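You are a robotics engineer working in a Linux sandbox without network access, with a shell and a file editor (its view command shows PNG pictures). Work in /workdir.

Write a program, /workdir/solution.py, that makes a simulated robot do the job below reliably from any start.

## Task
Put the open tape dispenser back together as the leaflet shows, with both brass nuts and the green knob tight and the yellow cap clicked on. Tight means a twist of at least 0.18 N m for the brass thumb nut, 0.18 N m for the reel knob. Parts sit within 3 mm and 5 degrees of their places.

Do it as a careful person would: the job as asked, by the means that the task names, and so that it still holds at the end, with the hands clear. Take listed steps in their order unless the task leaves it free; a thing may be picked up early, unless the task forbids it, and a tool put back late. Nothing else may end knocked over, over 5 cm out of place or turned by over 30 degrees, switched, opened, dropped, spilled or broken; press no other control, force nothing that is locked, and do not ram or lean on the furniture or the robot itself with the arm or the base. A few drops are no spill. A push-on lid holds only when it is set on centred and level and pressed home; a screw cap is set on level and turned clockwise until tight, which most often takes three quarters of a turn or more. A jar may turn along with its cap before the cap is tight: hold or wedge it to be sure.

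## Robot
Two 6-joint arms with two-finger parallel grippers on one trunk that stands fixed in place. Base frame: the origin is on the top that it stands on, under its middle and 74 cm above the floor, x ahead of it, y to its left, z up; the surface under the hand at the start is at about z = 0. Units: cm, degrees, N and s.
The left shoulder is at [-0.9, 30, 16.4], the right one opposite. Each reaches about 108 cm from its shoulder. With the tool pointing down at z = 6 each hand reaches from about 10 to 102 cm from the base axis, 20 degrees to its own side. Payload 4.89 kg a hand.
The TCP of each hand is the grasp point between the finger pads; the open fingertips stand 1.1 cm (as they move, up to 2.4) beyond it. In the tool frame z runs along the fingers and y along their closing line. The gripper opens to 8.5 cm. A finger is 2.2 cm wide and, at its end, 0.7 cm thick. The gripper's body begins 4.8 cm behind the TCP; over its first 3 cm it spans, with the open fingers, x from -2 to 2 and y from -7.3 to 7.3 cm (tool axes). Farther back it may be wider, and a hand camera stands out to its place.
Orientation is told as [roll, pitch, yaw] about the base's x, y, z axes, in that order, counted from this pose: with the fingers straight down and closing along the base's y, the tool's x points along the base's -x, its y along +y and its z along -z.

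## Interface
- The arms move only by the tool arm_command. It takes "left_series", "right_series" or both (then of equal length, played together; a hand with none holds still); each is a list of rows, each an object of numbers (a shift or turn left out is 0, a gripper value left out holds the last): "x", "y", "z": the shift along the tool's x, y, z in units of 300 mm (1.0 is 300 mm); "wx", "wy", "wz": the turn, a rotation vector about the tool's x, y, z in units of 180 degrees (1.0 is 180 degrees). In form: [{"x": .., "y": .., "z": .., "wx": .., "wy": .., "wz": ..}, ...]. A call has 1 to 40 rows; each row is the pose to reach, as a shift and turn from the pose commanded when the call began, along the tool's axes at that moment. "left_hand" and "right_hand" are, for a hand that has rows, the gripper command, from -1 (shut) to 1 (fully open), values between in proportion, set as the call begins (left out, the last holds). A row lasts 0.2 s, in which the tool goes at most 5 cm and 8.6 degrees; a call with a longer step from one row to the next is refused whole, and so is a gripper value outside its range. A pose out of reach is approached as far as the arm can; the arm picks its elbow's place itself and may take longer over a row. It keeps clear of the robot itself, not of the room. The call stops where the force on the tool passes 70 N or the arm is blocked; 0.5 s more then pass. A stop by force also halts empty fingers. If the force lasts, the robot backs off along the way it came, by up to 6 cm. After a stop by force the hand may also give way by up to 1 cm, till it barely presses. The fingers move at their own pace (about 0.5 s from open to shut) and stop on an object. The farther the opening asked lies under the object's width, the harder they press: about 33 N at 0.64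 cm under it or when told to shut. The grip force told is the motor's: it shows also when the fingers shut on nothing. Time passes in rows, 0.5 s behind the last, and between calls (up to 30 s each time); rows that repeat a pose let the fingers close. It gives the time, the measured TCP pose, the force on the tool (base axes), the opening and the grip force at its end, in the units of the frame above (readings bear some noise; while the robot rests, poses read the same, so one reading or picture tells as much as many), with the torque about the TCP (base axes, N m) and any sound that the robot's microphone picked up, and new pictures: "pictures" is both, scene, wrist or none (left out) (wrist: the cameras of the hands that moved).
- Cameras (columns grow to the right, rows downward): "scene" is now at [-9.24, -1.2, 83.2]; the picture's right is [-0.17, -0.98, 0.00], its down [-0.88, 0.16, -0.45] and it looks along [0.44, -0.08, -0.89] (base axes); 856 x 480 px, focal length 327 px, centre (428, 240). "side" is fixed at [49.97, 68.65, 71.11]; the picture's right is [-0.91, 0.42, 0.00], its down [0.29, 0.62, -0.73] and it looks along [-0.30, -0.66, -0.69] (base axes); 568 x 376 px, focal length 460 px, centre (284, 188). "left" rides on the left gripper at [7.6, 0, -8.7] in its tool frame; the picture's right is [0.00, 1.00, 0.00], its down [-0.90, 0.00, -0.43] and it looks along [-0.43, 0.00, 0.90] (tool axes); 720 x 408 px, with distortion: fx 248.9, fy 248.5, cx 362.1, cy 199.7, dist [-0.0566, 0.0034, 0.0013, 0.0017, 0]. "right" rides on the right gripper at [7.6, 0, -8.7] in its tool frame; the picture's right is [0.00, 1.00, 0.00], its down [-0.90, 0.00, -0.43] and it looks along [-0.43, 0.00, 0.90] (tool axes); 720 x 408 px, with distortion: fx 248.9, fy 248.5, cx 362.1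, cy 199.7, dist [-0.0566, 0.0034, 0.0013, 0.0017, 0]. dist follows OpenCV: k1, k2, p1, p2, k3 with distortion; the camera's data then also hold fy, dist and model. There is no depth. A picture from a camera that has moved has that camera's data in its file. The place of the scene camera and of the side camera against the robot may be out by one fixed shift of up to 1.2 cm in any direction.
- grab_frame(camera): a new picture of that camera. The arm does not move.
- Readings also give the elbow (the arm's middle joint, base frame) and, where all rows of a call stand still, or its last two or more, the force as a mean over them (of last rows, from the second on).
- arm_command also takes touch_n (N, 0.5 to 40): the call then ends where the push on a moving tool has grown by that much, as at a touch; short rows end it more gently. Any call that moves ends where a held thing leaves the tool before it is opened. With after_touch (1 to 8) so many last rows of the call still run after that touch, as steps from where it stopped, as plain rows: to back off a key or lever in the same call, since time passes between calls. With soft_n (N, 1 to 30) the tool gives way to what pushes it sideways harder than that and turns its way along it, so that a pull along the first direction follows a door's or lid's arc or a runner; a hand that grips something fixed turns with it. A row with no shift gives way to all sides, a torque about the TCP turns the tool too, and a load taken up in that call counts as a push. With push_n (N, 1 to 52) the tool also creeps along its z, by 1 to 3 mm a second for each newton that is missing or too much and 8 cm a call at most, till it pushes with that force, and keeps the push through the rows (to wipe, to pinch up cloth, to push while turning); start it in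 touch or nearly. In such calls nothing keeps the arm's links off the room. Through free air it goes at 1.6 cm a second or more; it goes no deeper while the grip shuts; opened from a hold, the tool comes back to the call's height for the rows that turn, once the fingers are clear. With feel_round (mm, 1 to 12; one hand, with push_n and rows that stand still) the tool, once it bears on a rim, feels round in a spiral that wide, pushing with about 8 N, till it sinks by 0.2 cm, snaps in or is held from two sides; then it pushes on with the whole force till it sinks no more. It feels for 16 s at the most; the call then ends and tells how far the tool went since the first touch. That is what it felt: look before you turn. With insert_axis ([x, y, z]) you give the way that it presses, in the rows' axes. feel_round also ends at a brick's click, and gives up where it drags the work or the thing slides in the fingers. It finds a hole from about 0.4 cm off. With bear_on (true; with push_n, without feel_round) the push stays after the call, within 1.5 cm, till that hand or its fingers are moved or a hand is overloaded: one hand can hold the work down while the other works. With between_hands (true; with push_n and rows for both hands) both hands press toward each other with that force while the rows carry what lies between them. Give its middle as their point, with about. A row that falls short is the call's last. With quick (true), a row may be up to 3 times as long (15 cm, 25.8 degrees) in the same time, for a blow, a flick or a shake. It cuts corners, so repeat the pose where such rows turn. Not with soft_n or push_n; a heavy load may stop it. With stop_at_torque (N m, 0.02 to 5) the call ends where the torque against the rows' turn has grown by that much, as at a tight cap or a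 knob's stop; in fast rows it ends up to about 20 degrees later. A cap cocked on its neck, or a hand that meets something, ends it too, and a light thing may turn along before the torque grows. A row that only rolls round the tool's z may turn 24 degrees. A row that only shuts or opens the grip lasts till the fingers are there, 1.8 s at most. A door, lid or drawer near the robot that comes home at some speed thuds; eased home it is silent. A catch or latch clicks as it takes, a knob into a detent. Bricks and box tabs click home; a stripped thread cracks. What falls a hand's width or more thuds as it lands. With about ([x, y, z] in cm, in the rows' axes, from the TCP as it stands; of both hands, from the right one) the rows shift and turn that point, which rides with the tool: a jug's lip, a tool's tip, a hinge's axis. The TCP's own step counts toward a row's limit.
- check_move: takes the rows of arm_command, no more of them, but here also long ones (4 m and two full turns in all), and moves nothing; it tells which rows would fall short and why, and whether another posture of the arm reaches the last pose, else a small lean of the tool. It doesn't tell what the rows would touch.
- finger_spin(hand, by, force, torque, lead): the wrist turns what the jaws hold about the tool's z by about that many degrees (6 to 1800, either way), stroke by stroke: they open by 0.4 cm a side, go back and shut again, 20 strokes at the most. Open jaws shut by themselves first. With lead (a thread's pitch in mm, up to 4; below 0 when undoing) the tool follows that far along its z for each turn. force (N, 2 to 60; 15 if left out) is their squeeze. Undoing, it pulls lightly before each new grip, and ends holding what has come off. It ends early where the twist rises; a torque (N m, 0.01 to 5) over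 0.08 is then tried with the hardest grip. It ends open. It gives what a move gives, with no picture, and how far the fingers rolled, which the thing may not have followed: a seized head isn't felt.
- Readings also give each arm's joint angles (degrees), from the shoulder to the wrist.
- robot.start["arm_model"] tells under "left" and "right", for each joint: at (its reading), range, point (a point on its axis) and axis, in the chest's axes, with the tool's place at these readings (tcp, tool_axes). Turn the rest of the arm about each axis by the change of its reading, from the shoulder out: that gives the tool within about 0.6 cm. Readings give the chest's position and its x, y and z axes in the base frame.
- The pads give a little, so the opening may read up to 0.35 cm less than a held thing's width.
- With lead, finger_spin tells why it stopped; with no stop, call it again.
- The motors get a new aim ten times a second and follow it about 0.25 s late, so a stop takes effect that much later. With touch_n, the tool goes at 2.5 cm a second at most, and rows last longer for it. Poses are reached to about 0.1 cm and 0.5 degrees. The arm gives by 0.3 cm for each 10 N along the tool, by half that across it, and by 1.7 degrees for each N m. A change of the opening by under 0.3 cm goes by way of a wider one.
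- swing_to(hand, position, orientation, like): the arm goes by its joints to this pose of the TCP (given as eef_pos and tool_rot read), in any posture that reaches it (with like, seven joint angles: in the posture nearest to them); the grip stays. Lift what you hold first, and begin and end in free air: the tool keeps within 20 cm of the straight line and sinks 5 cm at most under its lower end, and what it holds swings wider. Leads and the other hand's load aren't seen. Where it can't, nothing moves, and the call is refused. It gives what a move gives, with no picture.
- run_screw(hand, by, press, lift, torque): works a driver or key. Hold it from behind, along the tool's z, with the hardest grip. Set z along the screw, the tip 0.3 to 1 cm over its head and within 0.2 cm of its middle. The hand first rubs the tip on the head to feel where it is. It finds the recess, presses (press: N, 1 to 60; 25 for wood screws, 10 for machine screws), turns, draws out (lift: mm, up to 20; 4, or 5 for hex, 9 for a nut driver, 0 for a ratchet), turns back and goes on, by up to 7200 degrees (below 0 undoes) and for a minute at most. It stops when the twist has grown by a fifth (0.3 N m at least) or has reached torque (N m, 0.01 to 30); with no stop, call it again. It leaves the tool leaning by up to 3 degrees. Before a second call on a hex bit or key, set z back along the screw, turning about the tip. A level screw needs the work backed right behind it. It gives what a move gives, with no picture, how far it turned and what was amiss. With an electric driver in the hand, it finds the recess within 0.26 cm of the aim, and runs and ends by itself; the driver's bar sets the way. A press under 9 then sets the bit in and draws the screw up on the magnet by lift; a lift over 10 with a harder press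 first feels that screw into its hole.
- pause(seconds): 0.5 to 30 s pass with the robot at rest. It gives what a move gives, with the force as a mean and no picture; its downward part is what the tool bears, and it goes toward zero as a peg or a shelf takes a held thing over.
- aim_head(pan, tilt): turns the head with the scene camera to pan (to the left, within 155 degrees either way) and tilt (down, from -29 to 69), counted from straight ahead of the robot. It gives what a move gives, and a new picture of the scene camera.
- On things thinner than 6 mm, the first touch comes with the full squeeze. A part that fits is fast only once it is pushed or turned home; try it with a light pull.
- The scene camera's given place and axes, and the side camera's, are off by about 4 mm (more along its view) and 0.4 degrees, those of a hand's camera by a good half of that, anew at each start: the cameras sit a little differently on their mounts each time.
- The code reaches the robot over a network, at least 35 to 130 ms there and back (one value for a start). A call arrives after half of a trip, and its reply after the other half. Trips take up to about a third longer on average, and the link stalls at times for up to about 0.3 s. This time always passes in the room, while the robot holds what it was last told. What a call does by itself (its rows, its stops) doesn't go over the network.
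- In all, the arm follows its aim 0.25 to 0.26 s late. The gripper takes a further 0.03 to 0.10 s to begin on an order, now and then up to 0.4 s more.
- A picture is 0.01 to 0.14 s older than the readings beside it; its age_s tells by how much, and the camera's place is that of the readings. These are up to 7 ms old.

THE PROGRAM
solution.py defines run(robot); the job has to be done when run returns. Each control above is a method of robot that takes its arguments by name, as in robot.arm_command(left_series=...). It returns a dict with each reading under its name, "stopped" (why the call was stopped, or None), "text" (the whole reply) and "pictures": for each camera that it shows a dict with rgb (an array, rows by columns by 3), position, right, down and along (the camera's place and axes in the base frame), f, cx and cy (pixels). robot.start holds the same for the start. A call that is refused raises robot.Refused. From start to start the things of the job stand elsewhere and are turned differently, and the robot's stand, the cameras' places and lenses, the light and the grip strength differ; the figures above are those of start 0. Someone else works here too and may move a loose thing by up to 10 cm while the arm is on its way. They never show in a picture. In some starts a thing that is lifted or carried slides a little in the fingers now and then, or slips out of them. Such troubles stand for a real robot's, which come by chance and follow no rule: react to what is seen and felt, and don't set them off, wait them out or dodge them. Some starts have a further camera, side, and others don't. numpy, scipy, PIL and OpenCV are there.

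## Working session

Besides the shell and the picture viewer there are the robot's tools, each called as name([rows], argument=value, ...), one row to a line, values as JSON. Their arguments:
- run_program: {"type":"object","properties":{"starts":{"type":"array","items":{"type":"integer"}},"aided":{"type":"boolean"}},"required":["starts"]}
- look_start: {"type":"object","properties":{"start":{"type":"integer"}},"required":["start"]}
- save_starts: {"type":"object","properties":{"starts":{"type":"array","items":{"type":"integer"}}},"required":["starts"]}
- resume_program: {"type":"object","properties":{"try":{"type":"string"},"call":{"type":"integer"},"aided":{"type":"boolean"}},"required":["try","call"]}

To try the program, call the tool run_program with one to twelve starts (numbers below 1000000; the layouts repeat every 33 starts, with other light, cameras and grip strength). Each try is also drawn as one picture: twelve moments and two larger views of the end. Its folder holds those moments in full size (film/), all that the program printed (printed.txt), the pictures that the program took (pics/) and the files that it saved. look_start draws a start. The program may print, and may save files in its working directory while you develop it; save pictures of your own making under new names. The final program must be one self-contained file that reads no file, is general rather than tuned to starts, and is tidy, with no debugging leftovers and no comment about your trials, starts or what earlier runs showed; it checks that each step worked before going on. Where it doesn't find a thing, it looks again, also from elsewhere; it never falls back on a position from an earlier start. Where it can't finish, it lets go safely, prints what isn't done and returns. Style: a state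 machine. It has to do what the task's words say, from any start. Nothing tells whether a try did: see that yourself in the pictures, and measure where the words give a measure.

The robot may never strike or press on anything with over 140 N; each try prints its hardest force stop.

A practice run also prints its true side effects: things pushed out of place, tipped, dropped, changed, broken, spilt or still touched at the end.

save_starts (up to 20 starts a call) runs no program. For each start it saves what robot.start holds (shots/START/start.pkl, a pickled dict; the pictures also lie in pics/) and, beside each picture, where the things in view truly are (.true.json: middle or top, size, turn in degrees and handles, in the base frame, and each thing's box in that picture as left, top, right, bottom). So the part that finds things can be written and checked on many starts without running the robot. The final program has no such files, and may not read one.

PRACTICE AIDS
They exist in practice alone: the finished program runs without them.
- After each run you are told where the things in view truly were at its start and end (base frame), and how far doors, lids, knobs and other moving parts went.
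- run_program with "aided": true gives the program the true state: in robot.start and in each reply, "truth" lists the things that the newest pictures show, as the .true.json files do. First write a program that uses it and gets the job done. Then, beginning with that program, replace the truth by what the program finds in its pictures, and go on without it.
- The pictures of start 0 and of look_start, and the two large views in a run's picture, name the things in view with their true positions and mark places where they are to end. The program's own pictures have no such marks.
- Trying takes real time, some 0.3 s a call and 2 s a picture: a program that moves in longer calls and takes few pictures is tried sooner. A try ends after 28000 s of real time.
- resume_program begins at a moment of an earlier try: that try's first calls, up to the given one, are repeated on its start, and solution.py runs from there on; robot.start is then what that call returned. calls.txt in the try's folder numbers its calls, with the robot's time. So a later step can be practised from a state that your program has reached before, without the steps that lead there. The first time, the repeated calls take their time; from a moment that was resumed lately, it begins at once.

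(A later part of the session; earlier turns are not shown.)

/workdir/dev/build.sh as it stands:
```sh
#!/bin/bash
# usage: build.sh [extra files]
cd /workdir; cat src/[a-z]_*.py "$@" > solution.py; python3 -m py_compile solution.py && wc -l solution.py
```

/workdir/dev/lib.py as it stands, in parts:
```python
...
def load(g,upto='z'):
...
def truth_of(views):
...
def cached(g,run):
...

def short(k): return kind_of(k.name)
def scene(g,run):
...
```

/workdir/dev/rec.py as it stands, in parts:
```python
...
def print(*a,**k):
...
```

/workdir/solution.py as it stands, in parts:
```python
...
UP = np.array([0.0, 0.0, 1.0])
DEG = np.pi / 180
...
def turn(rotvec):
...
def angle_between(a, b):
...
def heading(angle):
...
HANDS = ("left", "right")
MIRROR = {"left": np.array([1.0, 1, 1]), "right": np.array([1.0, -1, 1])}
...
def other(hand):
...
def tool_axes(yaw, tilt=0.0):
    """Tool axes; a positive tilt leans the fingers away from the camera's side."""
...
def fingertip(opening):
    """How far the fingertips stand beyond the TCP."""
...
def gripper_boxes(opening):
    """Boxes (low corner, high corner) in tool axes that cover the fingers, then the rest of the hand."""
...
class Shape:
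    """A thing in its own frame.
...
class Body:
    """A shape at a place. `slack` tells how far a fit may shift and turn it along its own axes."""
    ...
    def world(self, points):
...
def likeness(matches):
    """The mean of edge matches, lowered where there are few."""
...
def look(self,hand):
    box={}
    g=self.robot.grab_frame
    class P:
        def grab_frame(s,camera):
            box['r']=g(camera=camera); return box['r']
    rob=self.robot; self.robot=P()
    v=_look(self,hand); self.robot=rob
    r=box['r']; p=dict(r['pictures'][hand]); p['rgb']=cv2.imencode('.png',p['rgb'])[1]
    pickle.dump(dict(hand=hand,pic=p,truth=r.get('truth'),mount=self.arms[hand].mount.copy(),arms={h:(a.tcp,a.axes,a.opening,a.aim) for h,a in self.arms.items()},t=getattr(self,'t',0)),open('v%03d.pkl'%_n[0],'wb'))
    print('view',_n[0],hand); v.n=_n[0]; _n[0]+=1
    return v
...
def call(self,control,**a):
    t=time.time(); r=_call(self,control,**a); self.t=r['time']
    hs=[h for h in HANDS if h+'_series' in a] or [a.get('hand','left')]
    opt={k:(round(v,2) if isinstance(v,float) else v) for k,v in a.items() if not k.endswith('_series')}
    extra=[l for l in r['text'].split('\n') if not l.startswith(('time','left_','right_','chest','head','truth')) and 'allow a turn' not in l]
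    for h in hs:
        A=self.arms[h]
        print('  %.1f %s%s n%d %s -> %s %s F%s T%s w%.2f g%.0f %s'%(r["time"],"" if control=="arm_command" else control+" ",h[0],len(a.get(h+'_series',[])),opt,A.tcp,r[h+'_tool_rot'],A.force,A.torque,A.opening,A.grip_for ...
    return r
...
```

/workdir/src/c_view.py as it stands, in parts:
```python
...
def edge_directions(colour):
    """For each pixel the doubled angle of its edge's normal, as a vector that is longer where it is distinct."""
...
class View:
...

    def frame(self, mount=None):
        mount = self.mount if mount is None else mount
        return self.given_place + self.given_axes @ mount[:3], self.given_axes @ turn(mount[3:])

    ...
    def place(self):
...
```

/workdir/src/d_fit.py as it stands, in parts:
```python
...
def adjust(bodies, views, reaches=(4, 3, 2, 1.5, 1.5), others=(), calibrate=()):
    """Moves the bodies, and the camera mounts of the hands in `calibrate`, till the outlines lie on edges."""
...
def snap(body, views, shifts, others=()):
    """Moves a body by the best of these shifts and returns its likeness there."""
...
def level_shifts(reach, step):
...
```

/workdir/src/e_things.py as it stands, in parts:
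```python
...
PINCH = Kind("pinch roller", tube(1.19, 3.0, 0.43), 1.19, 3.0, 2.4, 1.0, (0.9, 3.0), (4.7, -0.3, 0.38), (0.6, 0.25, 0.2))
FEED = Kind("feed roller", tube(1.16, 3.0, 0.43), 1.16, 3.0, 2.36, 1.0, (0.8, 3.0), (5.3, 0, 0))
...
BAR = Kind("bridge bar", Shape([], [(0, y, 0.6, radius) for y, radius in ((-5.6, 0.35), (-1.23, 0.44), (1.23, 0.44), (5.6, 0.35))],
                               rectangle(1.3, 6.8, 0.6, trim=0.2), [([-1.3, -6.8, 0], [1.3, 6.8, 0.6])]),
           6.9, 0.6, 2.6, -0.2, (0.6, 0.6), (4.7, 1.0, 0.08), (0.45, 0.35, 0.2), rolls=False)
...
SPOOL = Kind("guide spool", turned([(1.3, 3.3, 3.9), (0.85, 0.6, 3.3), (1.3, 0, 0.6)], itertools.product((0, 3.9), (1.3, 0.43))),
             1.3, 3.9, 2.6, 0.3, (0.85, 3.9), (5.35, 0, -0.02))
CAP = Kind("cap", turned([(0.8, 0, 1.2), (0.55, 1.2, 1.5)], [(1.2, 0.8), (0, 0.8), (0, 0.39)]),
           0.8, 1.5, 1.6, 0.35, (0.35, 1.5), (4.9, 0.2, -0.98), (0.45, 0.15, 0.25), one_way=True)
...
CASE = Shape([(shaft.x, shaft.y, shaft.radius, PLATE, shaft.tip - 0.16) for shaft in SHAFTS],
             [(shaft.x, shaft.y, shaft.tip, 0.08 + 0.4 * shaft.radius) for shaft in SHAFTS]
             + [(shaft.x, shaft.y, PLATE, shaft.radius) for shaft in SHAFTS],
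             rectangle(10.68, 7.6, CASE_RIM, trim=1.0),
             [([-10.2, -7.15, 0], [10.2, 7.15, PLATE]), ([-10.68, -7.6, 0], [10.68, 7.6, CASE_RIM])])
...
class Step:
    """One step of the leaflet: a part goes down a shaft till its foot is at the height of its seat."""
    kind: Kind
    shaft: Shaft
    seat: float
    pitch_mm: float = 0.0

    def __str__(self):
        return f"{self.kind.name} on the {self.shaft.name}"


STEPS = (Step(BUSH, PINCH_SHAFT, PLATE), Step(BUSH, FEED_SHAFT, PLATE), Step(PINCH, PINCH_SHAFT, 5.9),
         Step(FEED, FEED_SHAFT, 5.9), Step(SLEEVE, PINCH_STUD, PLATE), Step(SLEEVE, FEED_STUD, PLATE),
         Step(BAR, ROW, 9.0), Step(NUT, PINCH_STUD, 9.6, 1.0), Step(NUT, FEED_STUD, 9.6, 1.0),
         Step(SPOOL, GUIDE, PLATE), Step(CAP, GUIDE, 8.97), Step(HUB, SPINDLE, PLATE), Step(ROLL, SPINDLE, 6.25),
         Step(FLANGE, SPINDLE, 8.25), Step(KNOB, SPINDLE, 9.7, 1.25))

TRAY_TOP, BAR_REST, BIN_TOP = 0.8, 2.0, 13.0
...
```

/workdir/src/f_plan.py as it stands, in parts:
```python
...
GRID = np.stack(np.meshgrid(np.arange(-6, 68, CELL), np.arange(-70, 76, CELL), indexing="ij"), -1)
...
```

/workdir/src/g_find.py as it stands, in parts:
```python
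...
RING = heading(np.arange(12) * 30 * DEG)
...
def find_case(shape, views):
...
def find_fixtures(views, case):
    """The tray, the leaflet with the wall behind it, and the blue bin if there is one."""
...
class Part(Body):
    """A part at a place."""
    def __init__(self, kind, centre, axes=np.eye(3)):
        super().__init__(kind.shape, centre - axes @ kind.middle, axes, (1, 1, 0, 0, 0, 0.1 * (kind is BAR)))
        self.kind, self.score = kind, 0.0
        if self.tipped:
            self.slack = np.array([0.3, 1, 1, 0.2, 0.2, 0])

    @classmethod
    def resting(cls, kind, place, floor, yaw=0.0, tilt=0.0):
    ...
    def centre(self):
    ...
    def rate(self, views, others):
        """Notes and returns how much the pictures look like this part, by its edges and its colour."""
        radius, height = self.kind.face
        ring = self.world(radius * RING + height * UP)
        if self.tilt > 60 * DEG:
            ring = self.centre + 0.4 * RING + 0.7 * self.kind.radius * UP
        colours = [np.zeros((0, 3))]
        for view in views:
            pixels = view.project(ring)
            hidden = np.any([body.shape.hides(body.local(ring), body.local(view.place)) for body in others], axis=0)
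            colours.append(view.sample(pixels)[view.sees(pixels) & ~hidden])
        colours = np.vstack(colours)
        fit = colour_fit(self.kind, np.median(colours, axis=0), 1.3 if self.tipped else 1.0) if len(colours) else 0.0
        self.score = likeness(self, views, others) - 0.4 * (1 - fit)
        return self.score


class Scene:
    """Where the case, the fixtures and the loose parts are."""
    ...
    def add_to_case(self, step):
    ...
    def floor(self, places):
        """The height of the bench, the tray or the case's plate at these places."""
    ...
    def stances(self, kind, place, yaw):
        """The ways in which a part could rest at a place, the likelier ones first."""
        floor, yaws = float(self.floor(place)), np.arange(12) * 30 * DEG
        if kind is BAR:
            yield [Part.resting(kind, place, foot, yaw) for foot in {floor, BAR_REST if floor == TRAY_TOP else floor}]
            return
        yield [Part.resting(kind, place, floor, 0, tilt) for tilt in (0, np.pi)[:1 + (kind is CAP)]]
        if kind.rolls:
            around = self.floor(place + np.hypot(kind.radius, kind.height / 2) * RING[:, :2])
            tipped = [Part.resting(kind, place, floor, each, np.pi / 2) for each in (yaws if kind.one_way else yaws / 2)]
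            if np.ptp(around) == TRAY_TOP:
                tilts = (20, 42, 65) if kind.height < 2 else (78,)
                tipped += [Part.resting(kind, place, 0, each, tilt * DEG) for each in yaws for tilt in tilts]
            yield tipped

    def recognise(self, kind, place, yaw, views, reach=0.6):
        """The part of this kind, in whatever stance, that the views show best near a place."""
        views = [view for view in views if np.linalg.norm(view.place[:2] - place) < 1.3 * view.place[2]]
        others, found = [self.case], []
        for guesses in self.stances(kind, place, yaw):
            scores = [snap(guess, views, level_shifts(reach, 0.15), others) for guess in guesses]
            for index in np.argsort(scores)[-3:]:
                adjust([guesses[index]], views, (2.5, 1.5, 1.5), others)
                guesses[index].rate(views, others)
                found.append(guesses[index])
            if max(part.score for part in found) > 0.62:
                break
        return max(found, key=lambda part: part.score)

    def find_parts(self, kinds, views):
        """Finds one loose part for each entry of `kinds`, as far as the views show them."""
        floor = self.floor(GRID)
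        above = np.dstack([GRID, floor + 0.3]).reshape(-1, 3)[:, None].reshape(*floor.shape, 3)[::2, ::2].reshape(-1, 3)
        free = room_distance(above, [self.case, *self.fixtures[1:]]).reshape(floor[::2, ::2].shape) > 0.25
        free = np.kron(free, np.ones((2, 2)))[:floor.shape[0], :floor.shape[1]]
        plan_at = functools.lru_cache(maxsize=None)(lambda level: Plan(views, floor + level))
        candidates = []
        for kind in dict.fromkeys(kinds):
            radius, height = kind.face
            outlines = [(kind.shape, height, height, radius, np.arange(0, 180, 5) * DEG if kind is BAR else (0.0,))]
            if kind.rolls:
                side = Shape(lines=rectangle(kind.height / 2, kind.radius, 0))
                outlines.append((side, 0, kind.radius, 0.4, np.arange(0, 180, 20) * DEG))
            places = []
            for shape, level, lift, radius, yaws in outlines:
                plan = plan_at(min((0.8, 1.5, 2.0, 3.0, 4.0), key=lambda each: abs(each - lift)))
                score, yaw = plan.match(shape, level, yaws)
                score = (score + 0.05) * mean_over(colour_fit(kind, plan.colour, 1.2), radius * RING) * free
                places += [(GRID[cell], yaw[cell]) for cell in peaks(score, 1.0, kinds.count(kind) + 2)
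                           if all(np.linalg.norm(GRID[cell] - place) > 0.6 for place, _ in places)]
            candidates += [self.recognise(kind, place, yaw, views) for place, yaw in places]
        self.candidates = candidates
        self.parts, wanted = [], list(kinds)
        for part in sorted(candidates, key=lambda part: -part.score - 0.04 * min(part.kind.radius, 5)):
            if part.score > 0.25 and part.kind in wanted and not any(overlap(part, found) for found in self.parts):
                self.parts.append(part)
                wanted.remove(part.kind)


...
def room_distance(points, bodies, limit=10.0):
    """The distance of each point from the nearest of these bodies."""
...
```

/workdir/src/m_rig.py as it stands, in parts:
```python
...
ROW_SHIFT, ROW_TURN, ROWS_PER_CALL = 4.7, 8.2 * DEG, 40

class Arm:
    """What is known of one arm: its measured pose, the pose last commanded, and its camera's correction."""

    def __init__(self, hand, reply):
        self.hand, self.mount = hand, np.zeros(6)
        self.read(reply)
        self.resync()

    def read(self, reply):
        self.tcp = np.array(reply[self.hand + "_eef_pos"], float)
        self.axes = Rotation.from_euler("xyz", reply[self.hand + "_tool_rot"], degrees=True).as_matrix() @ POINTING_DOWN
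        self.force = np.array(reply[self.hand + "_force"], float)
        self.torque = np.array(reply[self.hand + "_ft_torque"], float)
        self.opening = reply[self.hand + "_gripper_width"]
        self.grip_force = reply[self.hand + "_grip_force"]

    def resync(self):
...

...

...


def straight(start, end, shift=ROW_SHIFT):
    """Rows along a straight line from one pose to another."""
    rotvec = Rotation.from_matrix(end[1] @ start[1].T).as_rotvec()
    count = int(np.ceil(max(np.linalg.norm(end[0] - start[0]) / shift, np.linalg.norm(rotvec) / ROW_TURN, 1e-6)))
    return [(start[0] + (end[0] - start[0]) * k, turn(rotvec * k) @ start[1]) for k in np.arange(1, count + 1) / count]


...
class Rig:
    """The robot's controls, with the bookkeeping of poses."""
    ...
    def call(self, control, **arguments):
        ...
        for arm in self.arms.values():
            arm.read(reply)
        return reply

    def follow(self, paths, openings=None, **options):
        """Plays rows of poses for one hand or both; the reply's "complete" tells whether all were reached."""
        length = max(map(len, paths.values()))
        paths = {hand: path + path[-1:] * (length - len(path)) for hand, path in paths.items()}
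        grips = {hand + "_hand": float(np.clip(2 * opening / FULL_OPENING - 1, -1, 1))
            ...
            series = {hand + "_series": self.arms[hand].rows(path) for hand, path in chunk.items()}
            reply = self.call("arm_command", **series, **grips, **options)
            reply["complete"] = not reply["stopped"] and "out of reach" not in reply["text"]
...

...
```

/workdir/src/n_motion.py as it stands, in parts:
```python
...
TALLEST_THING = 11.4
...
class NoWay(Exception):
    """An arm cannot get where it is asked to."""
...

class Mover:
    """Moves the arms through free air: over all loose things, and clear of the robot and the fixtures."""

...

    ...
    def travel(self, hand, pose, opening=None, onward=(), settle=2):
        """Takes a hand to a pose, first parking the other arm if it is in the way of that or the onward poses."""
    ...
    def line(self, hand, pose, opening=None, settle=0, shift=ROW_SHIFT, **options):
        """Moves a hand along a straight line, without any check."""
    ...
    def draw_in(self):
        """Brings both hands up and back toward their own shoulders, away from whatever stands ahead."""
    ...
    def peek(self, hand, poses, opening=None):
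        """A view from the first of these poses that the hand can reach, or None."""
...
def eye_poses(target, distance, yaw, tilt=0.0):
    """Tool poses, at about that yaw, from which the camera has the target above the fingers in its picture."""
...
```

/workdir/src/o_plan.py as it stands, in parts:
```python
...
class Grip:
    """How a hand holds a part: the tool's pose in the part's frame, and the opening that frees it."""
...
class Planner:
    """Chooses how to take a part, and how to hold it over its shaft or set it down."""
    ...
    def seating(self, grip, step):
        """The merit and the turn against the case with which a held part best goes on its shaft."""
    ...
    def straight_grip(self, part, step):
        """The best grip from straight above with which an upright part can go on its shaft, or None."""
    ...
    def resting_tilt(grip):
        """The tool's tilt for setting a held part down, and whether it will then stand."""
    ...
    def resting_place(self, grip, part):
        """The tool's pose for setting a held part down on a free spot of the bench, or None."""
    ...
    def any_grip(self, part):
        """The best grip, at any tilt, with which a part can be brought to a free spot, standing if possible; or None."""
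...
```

```bash
cd /workdir && python3 - <<'E'
p='/workdir/src/g_find.py'; s=open(p).read()
s=s.replace('''        if self.tipped:
            self.slack = np.array([0.3, 1, 1, 0.2, 0.2, 0])
''','''        if self.tipped:
            lying = abs(self.tilt - np.pi / 2) < DEG
            self.slack = np.array([0, 1, 1, 0.2, 0, 0] if lying else [0.15, 0.15, 0.15, 0.03, 0.05, 0])
''')
old=s[s.index("        if kind.rolls:\n            around"):s.index("    def recognise")]
new='''        if kind.rolls:
            tipped = [Part.resting(kind, place, floor, each, np.pi / 2) for each in (yaws if kind.one_way else yaws / 2)]
            tray = self.fixtures[0]
            local = tray.local(np.array([*place, 0]))[:2]
            beyond = np.abs(local) - tray.shape.blocks[0, 1, :2]
            if -0.3 < beyond.max() < max(kind.radius, kind.height / 2) + 0.5:
                outward = tray.axes[:, beyond.argmax()] * np.sign(local[beyond.argmax()])
                away = np.arctan2(outward[1], outward[0])
                if kind.height < 2:
                    leans = [(away, tilt * DEG) for tilt in (22, 32, 42, 52) if 2 * kind.radius * np.sin(tilt * DEG) > TRAY_TOP]
                else:
                    leans = [(away + change * DEG, 76 * DEG) for change in range(120, 241, 20)]
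                yield [Part.resting(kind, place, 0, *lean) for lean in leans]
            yield tipped

'''
s=s.replace(old,new.replace("            tipped = [Part.resting(kind, place, floor, each, np.pi / 2) for each in (yaws if kind.one_way else yaws / 2)]\n","").replace("yield tipped","yield [Part.resting(kind, place, floor, each, np.pi / 2) for each in (yaws if kind.one_way else yaws / 2)]"))
old=s[s.index("        above = np.dstack"):s.index("        plan_at =")]
s=s.replace(old,'''        above = np.dstack([GRID, floor + 0.3]).reshape(-1, 3)
        solid = [self.case, *self.fixtures[1:]]
        free = np.concatenate([room_distance(row, solid, 0.3) for row in np.split(above, len(GRID))]).reshape(floor.shape) > 0.25
''')
s=s.replace("        self.candidates = candidates\n","        self.candidates = candidates  #DEV\n")
open(p,'w').write(s)
E
cat > dev/p8.py <<'E'
import sys; sys.path[:0]=['/workdir/dev','/workdir']
import lib,time,glob
lib.load(globals(),'g')
for r in sys.argv[1:]:
    V,c,fx=lib.cached(globals(),'023_start'+r); S=Scene(c,fx); T=[t for t in lib.truth_of(V) if t['kind']!='case']; K={lib.short(s.kind):s.kind for s in STEPS}
    for t in T:
        k=K[t['kind']]; place=np.array(t['centre'][:2])+.1; G=list(S.stances(k,place,0))
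        if len(G)<3 and t['tilt']<5: continue
        views=[v for v in V[:10] if np.linalg.norm(v.place[:2]-place)<1.3*v.place[2]]; o=[]
        for guesses in G:
            sc=[snap(g,views,level_shifts(.6,.15),[c]) for g in guesses]; f=[]
            for i in np.argsort(sc)[-3:]:
                adjust([guesses[i]],views,(2.5,1.5,1.5),[c]); guesses[i].rate(views,[c]); f.append(guesses[i])
            b=max(f,key=lambda p:p.score); o.append('%.2f t%d e%.2f'%(b.score,b.tilt/DEG,np.linalg.norm(b.centre-t['centre'])))
        print(r,t['kind'],t['tilt'],o)
E
echo 33 36 50 51 54 42 59 63 38 40 44 52 | OMP_NUM_THREADS=1 timeout 570 xargs -n6 -P2 python3 dev/p8.py
```

```text
59 bush 43 ['0.39 t0 e0.38', '0.45 t51 e0.18', '0.25 t89 e0.16']
63 bush 43 ['0.43 t0 e0.46', '0.36 t51 e0.08', '0.36 t89 e0.37']
33 feed 90 ['0.11 t0 e0.75', '0.53 t84 e0.23', '0.57 t89 e0.20']
36 pinch 90 ['0.35 t0 e0.48', '0.62 t89 e0.11']
50 bush 0 ['0.37 t0 e1.05', '0.35 t31 e0.35', '0.26 t89 e0.50']
50 sleeve 90 ['-0.33 t0 e1.46', '0.23 t76 e0.67', '0.45 t89 e0.42']
50 sleeve 90 ['0.05 t0 e1.59', '0.39 t77 e0.60', '0.45 t89 e0.08']
51 sleeve 0 ['0.62 t0 e0.08', '0.14 t78 e1.07', '0.26 t89 e1.40']
51 sleeve 90 ['0.16 t0 e1.31', '0.54 t78 e0.32', '0.57 t89 e0.20']
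54 sleeve 90 ['0.19 t0 e1.30', '0.55 t89 e0.13']
42 sleeve 0 ['0.54 t0 e0.05', '0.21 t73 e0.79', '0.20 t89 e1.25']
42 bush 41 ['0.37 t0 e0.36', '0.45 t32 e0.04', '0.43 t89 e0.49']
```

```bash
cd /workdir && python3 - <<'E'
p='/workdir/src/g_find.py'; s=open(p).read()
s=s.replace('''        yield [Part.resting(kind, place, floor, 0, tilt) for tilt in (0, np.pi)[:1 + (kind is CAP)]]
''','''        yield [Part.resting(kind, place, foot, 0, tilt) for foot in set(self.floor(place + 0.8 * RING[:, :2]))
               for tilt in (0, np.pi)[:1 + (kind is CAP)]]
''')
s=s.replace('''        views = [view for view in views if np.linalg.norm(view.place[:2] - place) < 1.3 * view.place[2]]
        others, found = [self.case], []''','''        views = [view for view in views if np.linalg.norm(view.place[:2] - place) < 1.3 * view.place[2]]
        others, found = [self.case], []''')
open(p,'w').write(s)

p='/workdir/src/c_view.py'; s=open(p).read()
s=s.replace('''    def frame(self, mount=None):''','''    def unmasked(self):
        """The same view with nothing left out, for what lies between the fingers."""
        whole = copy.copy(self)
        whole.clear, whole.grain = np.ones_like(self.clear), edge_directions(self.colour)
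        whole.clear[[0, -1]] = whole.clear[:, [0, -1]] = False
        return whole

    def frame(self, mount=None):''')
open(p,'w').write(s)

p='/workdir/src/m_rig.py'; s=open(p).read()
s=s.replace('''class Arm:''','''class Dropped(Exception):
    """A held part has left the fingers."""


class Arm:''',1)
s=s.replace('''            arm.read(reply)
        return reply
''','''            arm.read(reply)
        if "left the tool" in reply["text"]:
            for arm in self.arms.values():
                arm.resync()
            raise Dropped
        return reply
''')
s=s.rstrip('\n')+'\n'
open(p,'w').write(s)
E
cat > src/p_job.py <<'E'


# ---------------------------------------------------------------- the job

SURVEY = [(28, 14, 28, -93, -11), (34, 17, 32, -42, -22), (47, 25, 33, 15, -12), (38, 58, 27, 88, -16), (38, 38, 27, 150, -14)]
ROUND_THE_CASE = [(-165, -15), (-75, 20), (15, -15), (95, 10)]
UNSEEN = Body(Shape(blocks=[([63, -150, 0], [90, 150, 150]), ([54, -35, 0], [63, 40, 26])]), np.zeros(3))
SHUT, NEARLY_SHUT = 0.0, 0.6
TIGHT, SPIN_TORQUE = 0.23, 0.3
MOST_VISITS = {"SURVEY": 6, "INSPECT": 10, "APPROACH": 14, "GRASP": 9, "SET_DOWN": 7, "ALIGN": 8, "TIGHTEN": 4, "PRESS": 4}


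class State(Enum):
    SURVEY = auto()     # find the case, the fixtures and the loose parts
    CHOOSE = auto()     # pick the part for the next step
    INSPECT = auto()    # look at a doubtful part from several sides
    APPROACH = auto()   # go over the part and measure its place
    GRASP = auto()
    SET_DOWN = auto()   # put the held part on a free spot, to take it anew
    ALIGN = auto()      # carry it over its shaft
    INSERT = auto()
    TIGHTEN = auto()
    PRESS = auto()
    CHECK = auto()      # see that it sits on its shaft
    FINISH = auto()
    END = auto()


class Job:
    """The state machine. Each state is the method of its name, and returns the next state."""

    def __init__(self, robot):
        self.rig = Rig(robot)
        self.mover = Mover(self.rig, [UNSEEN])
        self.scene = self.planner = None
        self.steps = list(STEPS)
        self.visits = Counter()
        self.part = self.grip = None
        self.holding = self.straight = self.inspected = False
        self.yaw = 0.0

    def run(self):
        state = State.SURVEY
        while state is not State.END:
            self.visits[state.name] += 1
            if self.visits[state.name] > MOST_VISITS.get(state.name, np.inf):
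                print(f"Giving up: {state.name.lower()} was tried too often.")
                state = State.FINISH
            self.note(state)  #DEV
            try:
                state = getattr(self, state.name.lower())()
            except Dropped:
                print(f"The {self.grip.kind.name} left the fingers.")
                self.let_go()
                state = State.SURVEY
            except (NoWay, self.rig.robot.Refused) as reason:
                print(f"No way in {state.name.lower()}: {reason}")
                state = State.END if state is State.FINISH else State.SET_DOWN if self.holding else State.SURVEY
        print("Not done: " + "; ".join(map(str, self.steps)) if self.steps else "The dispenser is put together.")

    # ------------------------------------------------------------ small moves and measures

    @property
    def step(self):
        return self.steps[0]

    @property
    def hand(self):
        return self.grip.hand

    @property
    def arm(self):
        return self.rig.arms[self.hand]

    def held(self):
        return self.grip.part(self.arm.tcp, self.arm.axes)

    def shift(self, by, opening=None, **options):
        return self.mover.line(self.hand, (self.arm.aim[0] + by, self.arm.aim[1]), opening, **options)

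    def set_fingers(self, opening):
        return self.shift(0 * UP, opening, settle=3)

    def reach(self, tcp, **options):
        """Takes the TCP to a place nearby, making up for what the arm falls short."""
        reply = self.shift(tcp - self.arm.tcp, settle=1, **options)
        for _ in range(2):
            miss = tcp - self.arm.tcp
            if not reply["complete"] or (np.hypot(*miss[:2]) < 0.06 and abs(miss[2]) < 0.12):
                break
            reply = self.shift(miss, settle=1, **options)
        return reply["complete"]

    def let_go(self):
        """Opens the fingers and lifts them clear."""
        self.holding = False
        self.mover.load[self.hand] = np.zeros((0, 4))
        self.set_fingers(self.grip.opening)
        self.shift(max(TALLEST_THING + 4.5 - self.arm.tcp[2], 0) * UP, settle=2)

    def look_around(self, hand, target, distance, sides, opening=None):
        """Views of a target from these sides (yaw and tilt in degrees, as for the left hand)."""
        views = [self.mover.peek(hand, eye_poses(target, distance, yaw * DEG * MIRROR[hand][1], tilt * DEG), opening)
                 for yaw, tilt in sides]
        return [view for view in views if view]

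    def refit_case(self, view, others=()):
        """Corrects the case's place by a close view; false if the case is not about there."""
        case = self.scene.case
        before = case.origin, case.axes
        snap(case, [view], level_shifts(0.6, 0.1), others)
        adjust([case], [view], others=others)
        self.note("case", case.origin - before[0], angle_between(case.axes, before[1]) / DEG, likeness(case, [view], others))  #DEV
        if likeness(case, [view], others) > 0.33:
            return True
        case.origin, case.axes = before
        return False

    def refit_grip(self, view, slack):
        """Corrects the grip by where a view shows the part between the fingers; slack is in tool axes."""
        arm, part = self.arm, self.held()
        fingers = Body(Shape(blocks=gripper_boxes(arm.opening)[:-3]), arm.tcp, arm.axes)
        to_part = np.abs(part.axes.T @ arm.axes)
        part.slack = np.concatenate([to_part @ slack[:3], to_part @ slack[3:]])
        views = [view.unmasked()]
        adjust([part], views, (5, 3, 2, 1.5, 1.5), [fingers])
        self.note("grip", (part.centre - self.held().centre) @ arm.axes, part.tilt / DEG, likeness(part, views, [fingers]))  #DEV
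        self.grip = Grip(self.hand, part, (arm.tcp, arm.axes), self.grip.opening)

    # ------------------------------------------------------------ the states

    def survey(self):
        first, views = self.scene is None, []
        if first:
            self.rig.call("aim_head", pan=0, tilt=60)
            self.mover.draw_in()
        wander = (self.visits["SURVEY"] - 1) * 2.4
        for hand, (x, y, z, yaw, tilt) in itertools.product(HANDS, SURVEY):
            place = np.array([x, y, z]) + min(wander, 5) * heading(wander + x)
            yaw += min(10 * wander, 30) * np.sin(wander)
            poses = [(each * MIRROR[hand], tool_axes(yaw * DEG * MIRROR[hand][1], tilt * DEG)) for each in (place, np.array([x, y, z]))]
            views.append(self.mover.peek(hand, poses, NEARLY_SHUT))
        views = [view for view in views if view]
        case = find_case(CASE if first else self.scene.case.shape, views)
        self.note("survey case", case.origin, likeness(case, views))  #DEV
        if likeness(case, views) < 0.3:
            return State.SURVEY
        self.mover.fixtures = find_fixtures(views, case)
        self.scene = Scene(case, self.mover.fixtures)
        self.planner = Planner(self.scene)
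        if first:
            for hand in HANDS[::-1]:
                close = self.look_around(hand, case.origin + 7 * UP, 19, ROUND_THE_CASE, NEARLY_SHUT)
                adjust([case], close, (12, 8, 5, 3, 2, 1.5, 1.5), calibrate=[hand])
            for fixture in self.scene.fixtures[:2]:
                adjust([fixture], views, others=[case])
        self.scene.find_parts([step.kind for step in self.steps], views)
        return State.CHOOSE

    def choose(self):
        if not self.steps:
            return State.FINISH
        parts = [part for part in self.scene.parts if part.kind is self.step.kind]
        if not parts:
            return State.SURVEY
        self.part = max(parts, key=lambda part: part.score - part.tipped)
        self.inspected = False
        return State.INSPECT if self.part.tipped or self.part.score < 0.42 else State.APPROACH

    def inspect(self):
        part, views = self.part, []
        for hand in sorted(HANDS, key=lambda hand: np.linalg.norm(part.centre - [30, 25, 0] * MIRROR[hand])):
            if len(views) < 3:
                views += self.look_around(hand, part.centre, 20, [(-120, -20), (-30, 0), (60, -20), (150, 0)], NEARLY_SHUT)
        seen = self.scene.recognise(part.kind, part.centre[:2], np.arctan2(part.axes[1, 0], part.axes[0, 0]), views, 1.5)
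        self.note("inspect", len(views), seen.centre, seen.tilt / DEG, seen.score)  #DEV
        self.scene.parts.remove(part)
        if seen.score < 0.3:
            return State.SURVEY
        self.scene.parts.append(seen)
        self.part, self.inspected = seen, True
        return State.APPROACH

    def approach(self):
        part = self.part
        self.grip = self.planner.straight_grip(part, self.step)
        self.straight = self.grip is not None
        self.grip = self.grip or self.planner.any_grip(part)
        if self.grip is None:
            raise NoWay(f"no room to grip the {part.kind.name}")
        tcp, axes = self.grip.pose(part)
        rise = max(part.centre[2] + part.kind.height / 2 + 2.2, 5.5) - (tcp[2] - 2.4)
        self.mover.travel(self.hand, (tcp + rise * UP, axes), self.grip.opening + 1.6, [(tcp, axes)])
        views, before = [self.rig.look(self.hand)], part.origin
        snap(part, views, level_shifts(0.6, 0.1), [self.scene.case])
        part.slack *= np.abs(np.r_[part.axes[2], 1 - np.abs(part.axes[2])]) < 0.5
        adjust([part], views, (3, 2, 1.5, 1.5), [self.scene.case])
        part.rate(views, [self.scene.case])
        self.note("approach", self.straight, part.centre, part.origin - before, part.score)  #DEV
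        if part.score < (0.2 if self.inspected else 0.4):
            part.origin = before
            return State.SURVEY if self.inspected else State.INSPECT
        return State.GRASP

    def grasp(self):
        part, arm = self.part, self.arm
        tcp = self.grip.pose(part)[0]
        above = max(part.centre[2] + part.kind.height / 2 + 0.6 - (tcp[2] - 2.4), 1.0)
        self.shift(tcp + above * UP - arm.tcp, self.grip.opening, settle=1)
        if self.reach(tcp, touch_n=5) or abs(arm.tcp[2] - tcp[2]) < 0.2:
            self.set_fingers(SHUT)
            if -0.4 - 0.7 * (part.kind is SPOOL and part.tipped) < arm.opening - part.kind.width < 0.3:
                part.origin = part.origin + arm.axes[:, 1] * ((arm.tcp - tcp) @ arm.axes[:, 1])
                self.grip = Grip(self.hand, part, (arm.tcp, arm.axes), self.grip.opening)
                self.holding = True
                self.refit_grip(self.rig.look(self.hand), np.array([0.1, 0, 0, 0, 0, 0]))
                self.mover.load[self.hand] = covering_balls(self.held(), arm.tcp, arm.axes)
                return State.ALIGN if self.straight else State.SET_DOWN
        self.let_go()
        return State.INSPECT

    def set_down(self):
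        pose = self.planner.resting_place(self.grip, self.part)
        if pose is None:
            raise NoWay("no free spot")
        tcp, axes = pose
        self.mover.travel(self.hand, (tcp + 1.5 * UP, axes), onward=[pose])
        self.shift(tcp - 0.5 * UP - self.arm.tcp, touch_n=3, shift=0.25)
        held = self.held()
        self.let_go()
        self.scene.parts.remove(self.part)
        stands = self.planner.resting_tilt(self.grip)[1]
        self.part = Part.resting(held.kind, held.centre, 0, np.arctan2(held.axes[1, 0], held.axes[0, 0]))
        self.scene.parts.append(self.part)
        self.inspected = False
        return State.APPROACH if stands else State.INSPECT

    def align(self):
        step = self.step
        merit, self.yaw = self.planner.seating(self.grip, step)
        if merit == -np.inf:
            return State.SET_DOWN
        over, seated = (self.grip.pose(self.scene.seated(step, self.yaw, foot)) for foot in (max(step.shaft.tip + 2, 12.6), step.seat))
        self.mover.travel(self.hand, over, onward=[seated])
        if self.arm.opening < step.kind.width - 0.5:
            raise Dropped
        view = self.rig.look(self.hand)
        self.refit_grip(view, np.array([0.02, 0, 0.3, 0, 0.0, 0]))
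        if not self.refit_case(view, [self.held()]):
            views = self.look_around(other(self.hand), self.scene.case.origin + 5 * UP, 30, ROUND_THE_CASE, NEARLY_SHUT)
            self.scene.case = find_case(self.scene.case.shape, views)
            return State.ALIGN
        return State.INSERT

    def foot(self):
        """The height of the held part's foot."""
        return self.held().centre[2] - self.step.kind.height / 2

    def insert(self):
        step, tip = self.step, self.step.shaft.tip
        target = self.scene.seated(step, self.yaw, tip + 0.35)
        if step.kind is BAR:
            self.mover.line(self.hand, (self.arm.aim[0], self.grip.pose(target)[1]), settle=1)
        self.reach(self.arm.tcp + target.centre - self.held().centre, touch_n=5)
        self.note("engage", self.scene.case.local(self.held().centre) - [step.shaft.x, step.shaft.y, 0])  #DEV
        goal = step.seat + step.thread
        reply = self.shift((goal - 0.3 - self.foot()) * UP, touch_n=4 if step.kind is CAP else 6, settle=1)
        if self.foot() > goal + 0.25:
            reply = self.rig.follow({self.hand: [self.arm.aim] * 2}, push_n=10, feel_round=4)
        self.note("inserted", self.foot(), goal)  #DEV
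        if self.foot() > goal + 0.3:
            self.shift(max(tip + 1 - self.foot(), 0) * UP)
            return State.ALIGN
        if step.pitch_mm:
            return State.TIGHTEN
        self.let_go()
        return State.PRESS if step.kind is CAP and "snap" not in reply["text"] else State.CHECK

    def tighten(self):
        step, arm = self.step, self.arm
        self.holding = False
        for _ in range(4):
            reply = self.rig.call("finger_spin", hand=self.hand, by=1800, force=15, torque=SPIN_TORQUE, lead=step.pitch_mm)
            arm.resync()
            if "stopped:" in reply["text"]:
                break
        self.set_fingers(SHUT)
        twist = straight(arm.aim, (arm.aim[0], arm.aim[1] @ turn(30 * DEG * UP)), turn_step=3 * DEG)
        tight = "torque grew" in self.rig.follow({self.hand: twist}, stop_at_torque=TIGHT)["text"]
        if not tight:
            return State.TIGHTEN
        self.let_go()
        return State.CHECK

    def press(self):
        top = self.scene.seated(self.step).origin + self.step.kind.height * UP
        self.mover.line(self.hand, (top + (fingertip(SHUT) + 1.5) * UP, self.arm.aim[1]), SHUT, settle=3)
        self.shift(-2 * UP, touch_n=15, shift=0.2)
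        self.shift(4 * UP, self.grip.opening, settle=2)
        return State.CHECK

    def check(self):
        step = self.step
        view = self.rig.look(self.hand)
        part = self.scene.seated(step)
        self.refit_case(view, [part])
        heights = np.arange(step.seat - 0.3, step.shaft.tip + 0.3, 0.1)
        scores = [likeness(self.scene.seated(step, 0, foot), [view], [self.scene.case]) for foot in heights]
        self.note("check", heights[np.argmax(scores)], step.seat, max(scores), max(scores[:7]))  #DEV
        self.scene.parts.remove(self.part)
        self.scene.add_to_case(self.steps.pop(0))
        self.visits.clear()
        return State.CHOOSE

    def finish(self):
        if self.holding:
            with contextlib.suppress(NoWay, Dropped):
                self.set_down()
        self.mover.draw_in()
        return State.END


def run(robot):
    Job(robot).run()
E
python3 - <<'E'
p='/workdir/src/m_rig.py'; s=open(p).read()
s=s.replace("def straight(start, end, shift=ROW_SHIFT):","def straight(start, end, shift=ROW_SHIFT, turn_step=ROW_TURN):").replace("np.linalg.norm(rotvec) / ROW_TURN, 1e-6)))","np.linalg.norm(rotvec) / turn_step, 1e-6)))")
open(p,'w').write(s)
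p='/workdir/src/e_things.py'; s=open(p).read()
s=s.replace("    pitch_mm: float = 0.0\n","    pitch_mm: float = 0.0\n    thread: float = 0.0     # how much of the way is screwed\n").replace("9.6, 1.0)","9.6, 1.0, 0.5)").replace("9.7, 1.25)","9.7, 1.25, 0.85)")
open(p,'w').write(s)
p='/workdir/src/n_motion.py'; s=open(p).read()
s=s.replace('''class Mover:''','''def covering_balls(part, tcp, axes):
    """Balls, in tool axes, that cover a held part."""
    points = (part.world(part.shape.points[::4]) - tcp) @ axes
    return np.column_stack([points, np.full(len(points), 0.3)])


class Mover:''')
open(p,'w').write(s)
E
cat > dev/rec.py <<'E'
# ---- development recorder
import pickle, time, json
np.set_printoptions(suppress=True,precision=2,linewidth=200)
_log=open('log.txt','w',buffering=1); _print=print
def print(*a,**k):
    _print(*a,**k,file=_log)
    if not str(a[0]).startswith((' ','view','#')): _print(*a,**k)
_look=Rig.look; _n=[0]; T0=time.time(); _J=[None]
def _note(self,*a):
    _J[0]=self
    a=[round(float(x),2) if isinstance(x,(float,np.floating)) else x for x in a]
    if isinstance(a[0],State):
        print('##',_c[0],round(getattr(self.rig,'t',0)),a[0].name,self.steps and self.step)
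        try:
            sc=self.scene; K=lambda p:p and ([s.kind for s in STEPS].index(p.kind),p.centre,p.axes,p.score)
            pickle.dump(dict(state=a[0].name,left=len(self.steps),mounts={h:x.mount for h,x in self.rig.arms.items()},case=sc and (sc.case.origin,sc.case.axes),fx=sc and [(b.origin,b.axes,b.shape.blocks) for b in sc.fixtures],parts=sc and [K(p) for p in sc.parts],part=K(self.part),grip=self.grip and (self.grip.hand,self.grip.tcp,self.grip.axes,self.grip.opening),holding=self.holding,straight=self.straight,yaw=self.yaw,view=_n[0]),open('s%04d.pkl'%_c[0],'wb'))
        except Exception as e: print('# nostate',e)
    else: print('#',*a)
Job.note=_note
def look(self,hand):
    box={}
    g=self.robot.grab_frame
    class P:
        def grab_frame(s,camera):
            box['r']=g(camera=camera); return box['r']
    rob=self.robot; self.robot=P()
    try: v=_look(self,hand)
    finally: self.robot=rob
    _c[0]+=1
    r=box['r']; p=dict(r['pictures'][hand]); p['rgb']=cv2.imencode('.png',p['rgb'])[1]
    pickle.dump(dict(hand=hand,pic=p,truth=r.get('truth'),mount=self.arms[hand].mount.copy(),arms={h:(a.tcp,a.axes,a.opening,a.aim) for h,a in self.arms.items()},t=getattr(self,'t',0)),open('v%03d.pkl'%_n[0],'wb'))
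    J=_J[0]; tr=''
    if J and J.part is not None and J.steps and r.get('truth'):
        c=J.held().centre if J.holding else J.part.centre; w=J.part.kind.name.split()[-1 if J.part.kind not in (PINCH,FEED) else 0]
        T=sorted([t for t in r['truth'] if w in t['name'].split()],key=lambda t:np.linalg.norm(t['centre']-c))
        if T: tr='true %s tilt %s off(tool) %s'%(T[0]['centre'],T[0]['tilt'],(T[0]['centre']-c)@self.arms[hand].axes)
    print('view',_n[0],hand,tr); v.n=_n[0]; _n[0]+=1
    return v
Rig.look=look
_call=Rig.call; _c=[0]
def call(self,control,**a):
    rob=self.robot; box={}
    class P:
        def __getattr__(s,n):
            def f(**k):
                box['r']=getattr(rob,n)(**k); return box['r']
            return f
    self.robot=P()
    try: return _call(self,control,**a)
    finally:
        self.robot=rob; _c[0]+=1
        if 'r' in box:
            r=box['r']; self.t=r['time']
            hs=[h for h in HANDS if h+'_series' in a] or [a.get('hand','left')]
            opt={k:(round(v,2) if isinstance(v,float) else v) for k,v in a.items() if not k.endswith('_series')}
            extra=[l for l in r['text'].split('\n') if not l.startswith(('time','left_','right_','chest','head','truth')) and 'allow a turn' not in l]
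            for h in hs:
                A=self.arms[h]
                print('  %.1f %s%s n%d %s -> %s %s F%s T%s w%.2f g%.0f %s'%(r["time"],"" if control=="arm_command" else control+" ",h[0],len(a.get(h+'_series',[])),opt,A.tcp,r[h+'_tool_rot'],A.force,A.torque,A.opening,A.grip_force,extra or ''))
Rig.call=call
E
dev/build.sh dev/rec.py && python3 -m pyflakes solution.py 2>/dev/null | head
```

```text
1566 solution.py
```

run_program(starts=[10,2,0], aided=true)

```text
start 10: the program ran to its end; ended at 1047 s after 314 calls; force stops 0; side effects: none; picture: runs/024_start10/film.png
truly, at the start (base frame, cm): open dispenser case middle [34.8, 5.0, 5.6], turned -90.0 degrees; brass bush middle [33.7, 47.3, 0.5], turned -68.0 degrees; pillar sleeve middle [34.5, 31.4, 2.8], turned -116.0 degrees; brass bush middle [49.0, 42.0, 0.5], turned -84.0 degrees; pillar sleeve middle [8.1, 28.3, 2.0], turned 172.0 degrees; ribbed feed roller middle [46.3, -4.7, 1.5], turned -149.0 degrees; rubber pinch roller middle [15.4, -2.1, 1.5], turned 168.0 degrees; bridge bar middle [40.7, 32.0, 2.3], turned 0.0 degrees; guide spool middle [23.9, 15.9, 2.0], turned 116.0 degrees; reel hub middle [37.3, -15.9, 2.3], turned 145.0 degrees; small tape roll middle [46.1, -35.2, 1.0], turned -175.0 degrees; reel flange middle [15.2, -27.9, 0.8], turned -115.0 degrees; brass thumb nut middle [36.2, 39.0, 1.6], turned 107.0 degrees; brass thumb nut middle [46.0, 8.7, 0.8], turned 108.0 degrees; shaft cap middle [20.0, -17.9, 0.7], turned -92.0 degrees; reel knob middle [50.1, -17.0, 0.8], turned -45.0 degrees
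truly, at the end (base frame, cm): open dispenser case middle [34.3, 4.9, 5.6], turned -90.0 degrees; brass bush middle [33.2, 12.7, 5.5], turned -145.0 degrees; pillar sleeve middle [28.8, 12.7, 7.0], turned -146.0 degrees; brass bush middle [35.6, 12.6, 5.5], turned -101.0 degrees; pillar sleeve middle [40.0, 12.6, 7.0], turned 157.0 degrees; ribbed feed roller middle [33.2, 12.7, 7.4], turned -150.0 degrees; rubber pinch roller middle [35.6, 12.6, 7.4], turned -147.0 degrees; bridge bar middle [34.4, 12.6, 9.3], turned -90.0 degrees; guide spool middle [29.4, 7.5, 7.0], turned 41.0 degrees; reel hub middle [35.7, -0.1, 7.3], turned -176.0 degrees; small tape roll middle [35.7, 0.0, 7.3], turned -128.0 degrees; reel flange middle [35.8, -0.1, 9.0], turned -88.0 degrees; brass thumb nut middle [28.8, 12.7, 10.3], turned 109.0 degrees; brass thumb nut middle [40.0, 12.6, 10.3], turned 81.0 degrees; shaft cap middle [29.4, 7.5, 9.7], turned -61.0 degrees; reel knob middle [35.7, -0.1, 10.6], turned -58.0 degrees
The dispenser is put together.

start 2: the program ran to its end; ended at 1040 s after 311 calls; force stops 0; side effects: none; picture: runs/024_start2/film.png
truly, at the start (base frame, cm): open dispenser case middle [30.0, -7.1, 5.6], turned -89.0 degrees; brass bush middle [15.9, 14.3, 0.5], turned 45.0 degrees; pillar sleeve middle [8.6, 18.6, 2.0], turned -30.0 degrees; brass bush middle [12.2, -11.3, 0.5], turned -110.0 degrees; pillar sleeve middle [17.9, -2.5, 2.0], turned -91.0 degrees; ribbed feed roller middle [33.6, 11.4, 2.3], turned 89.0 degrees; rubber pinch roller middle [19.0, -7.0, 1.5], turned 84.0 degrees; bridge bar middle [35.7, 22.0, 2.3], turned 0.0 degrees; guide spool middle [18.1, 5.6, 2.0], turned 126.0 degrees; reel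 hub middle [54.1, -32.2, 2.3], turned -118.0 degrees; small tape roll middle [4.9, -20.4, 1.0], turned -103.0 degrees; reel flange middle [34.2, -41.9, 0.8], turned 14.0 degrees; brass thumb nut middle [45.1, 31.2, 0.8], turned 21.0 degrees; brass thumb nut middle [28.6, 18.7, 1.6], turned -147.0 degrees; shaft cap middle [42.9, -15.3, 0.7], turned 59.0 degrees; reel knob middle [42.5, 5.3, 0.8], turned -119.0 degrees
truly, at the end (base frame, cm): open dispenser case middle [29.6, -7.2, 5.6], turned -90.0 degrees; pillar sleeve middle [24.0, 0.6, 7.0], turned -62.0 degrees; pillar sleeve middle [35.2, 0.6, 7.0], turned -107.0 degrees; ribbed feed roller middle [28.4, 0.6, 7.4], turned 119.0 degrees; rubber pinch roller middle [30.8, 0.6, 7.4], turned 63.0 degrees; bridge bar middle [29.5, 0.6, 9.3], turned 90.0 degrees; guide spool middle [24.6, -4.6, 7.0], turned 37.0 degrees; reel hub middle [31.1, -12.2, 7.3], turned -87.0 degrees; small tape roll middle [31.1, -12.1, 7.3], turned -72.0 degrees; reel flange middle [31.1, -12.2, 9.0], turned 74.0 degrees; brass thumb nut middle [24.0, 0.6, 10.3], turned -37.0 degrees; brass thumb nut middle [35.2, 0.6, 10.3], turned 143.0 degrees; shaft cap middle [24.6, -4.6, 9.7], turned 90.0 degrees; reel knob middle [31.1, -12.2, 10.6], turned -131.0 degrees; roller bin middle [55.8, 51.0, 6.3], turned -88.0 degrees; dispenser leaflet middle [57.5, 2.5, 13.3], turned -88.0 degrees
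The dispenser is put together.

start 0: the program ran to its end; ended at 612 s after 210 calls; force stops 0; side effects: none; picture: runs/024_start0/film.png
truly, at the start (base frame, cm): open dispenser case middle [34.0, -14.5, 5.6], turned -93.0 degrees; brass bush middle [30.1, 10.6, 1.3], turned -6.0 degrees; pillar sleeve middle [45.8, 30.3, 2.0], turned 55.0 degrees; brass bush middle [15.2, 23.9, 0.5], turned -153.0 degrees; pillar sleeve middle [14.9, 0.2, 2.0], turned 136.0 degrees; ribbed feed roller middle [45.3, 1.8, 1.2], turned 90.0 degrees; rubber pinch roller middle [20.5, -5.8, 1.5], turned -11.0 degrees; bridge bar middle [40.7, 12.0, 2.3], turned 0.0 degrees; guide spool middle [47.5, -6.1, 2.0], turned -128.0 degrees; reel hub middle [15.6, -26.4, 2.3], turned -110.0 degrees; small tape roll middle [50.3, -46.7, 1.0], turned 9.0 degrees; reel flange middle [33.0, -49.1, 0.8], turned -124.0 degrees; brass thumb nut middle [10.5, -9.6, 0.8], turned -176.0 degrees; brass thumb nut middle [12.2, -14.4, 0.8], turned -52.0 degrees; shaft cap middle [40.1, -37.2, 0.7], turned 19.0 degrees; reel knob middle [22.0, -42.9, 0.8], turned -119.0 degrees
truly, at the end (base frame, cm): open dispenser case middle [34.0, -14.5, 5.6], turned -93.0 degrees; brass bush middle [35.6, -6.8, 5.5], turned 20.0 degrees; pillar sleeve middle [45.8, 30.3, 2.0], turned 55.0 degrees; brass bush middle [33.2, -6.7, 5.5], turned 128.0 degrees; pillar sleeve middle [14.9, 0.2, 2.0], turned 136.0 degrees; ribbed feed roller middle [45.3, 1.8, 1.2], turned 90.0 degrees; rubber pinch roller middle [35.6, -6.7, 7.4], turned -44.0 degrees; bridge bar middle [40.7, 12.0, 2.3], turned 0.0 degrees; guide spool middle [47.5, -6.1, 2.0], turned -128.0 degrees; reel hub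 middle [15.6, -26.4, 2.3], turned -110.0 degrees; small tape roll middle [50.3, -46.7, 1.0], turned 9.0 degrees; reel flange middle [33.0, -49.1, 0.8], turned -124.0 degrees; brass thumb nut middle [10.5, -9.6, 0.8], turned -176.0 degrees; brass thumb nut middle [12.2, -14.4, 0.8], turned -52.0 degrees; shaft cap middle [40.1, -37.2, 0.7], turned 19.0 degrees; reel knob middle [22.0, -42.9, 0.8], turned -119.0 degrees
Giving up: survey was tried too often.
Not done: feed roller on the feed shaft; sleeve on the pinch-side stud; sleeve on the feed-side stud; bridge bar on the row of shafts; thumb nut on the pinch-side stud; thumb nut on the feed-side stud; guide spool on the guide shaft; cap on the guide shaft; reel hub on the spindle; tape roll on the spindle; reel flange on the spindle; reel knob on the spindle
```

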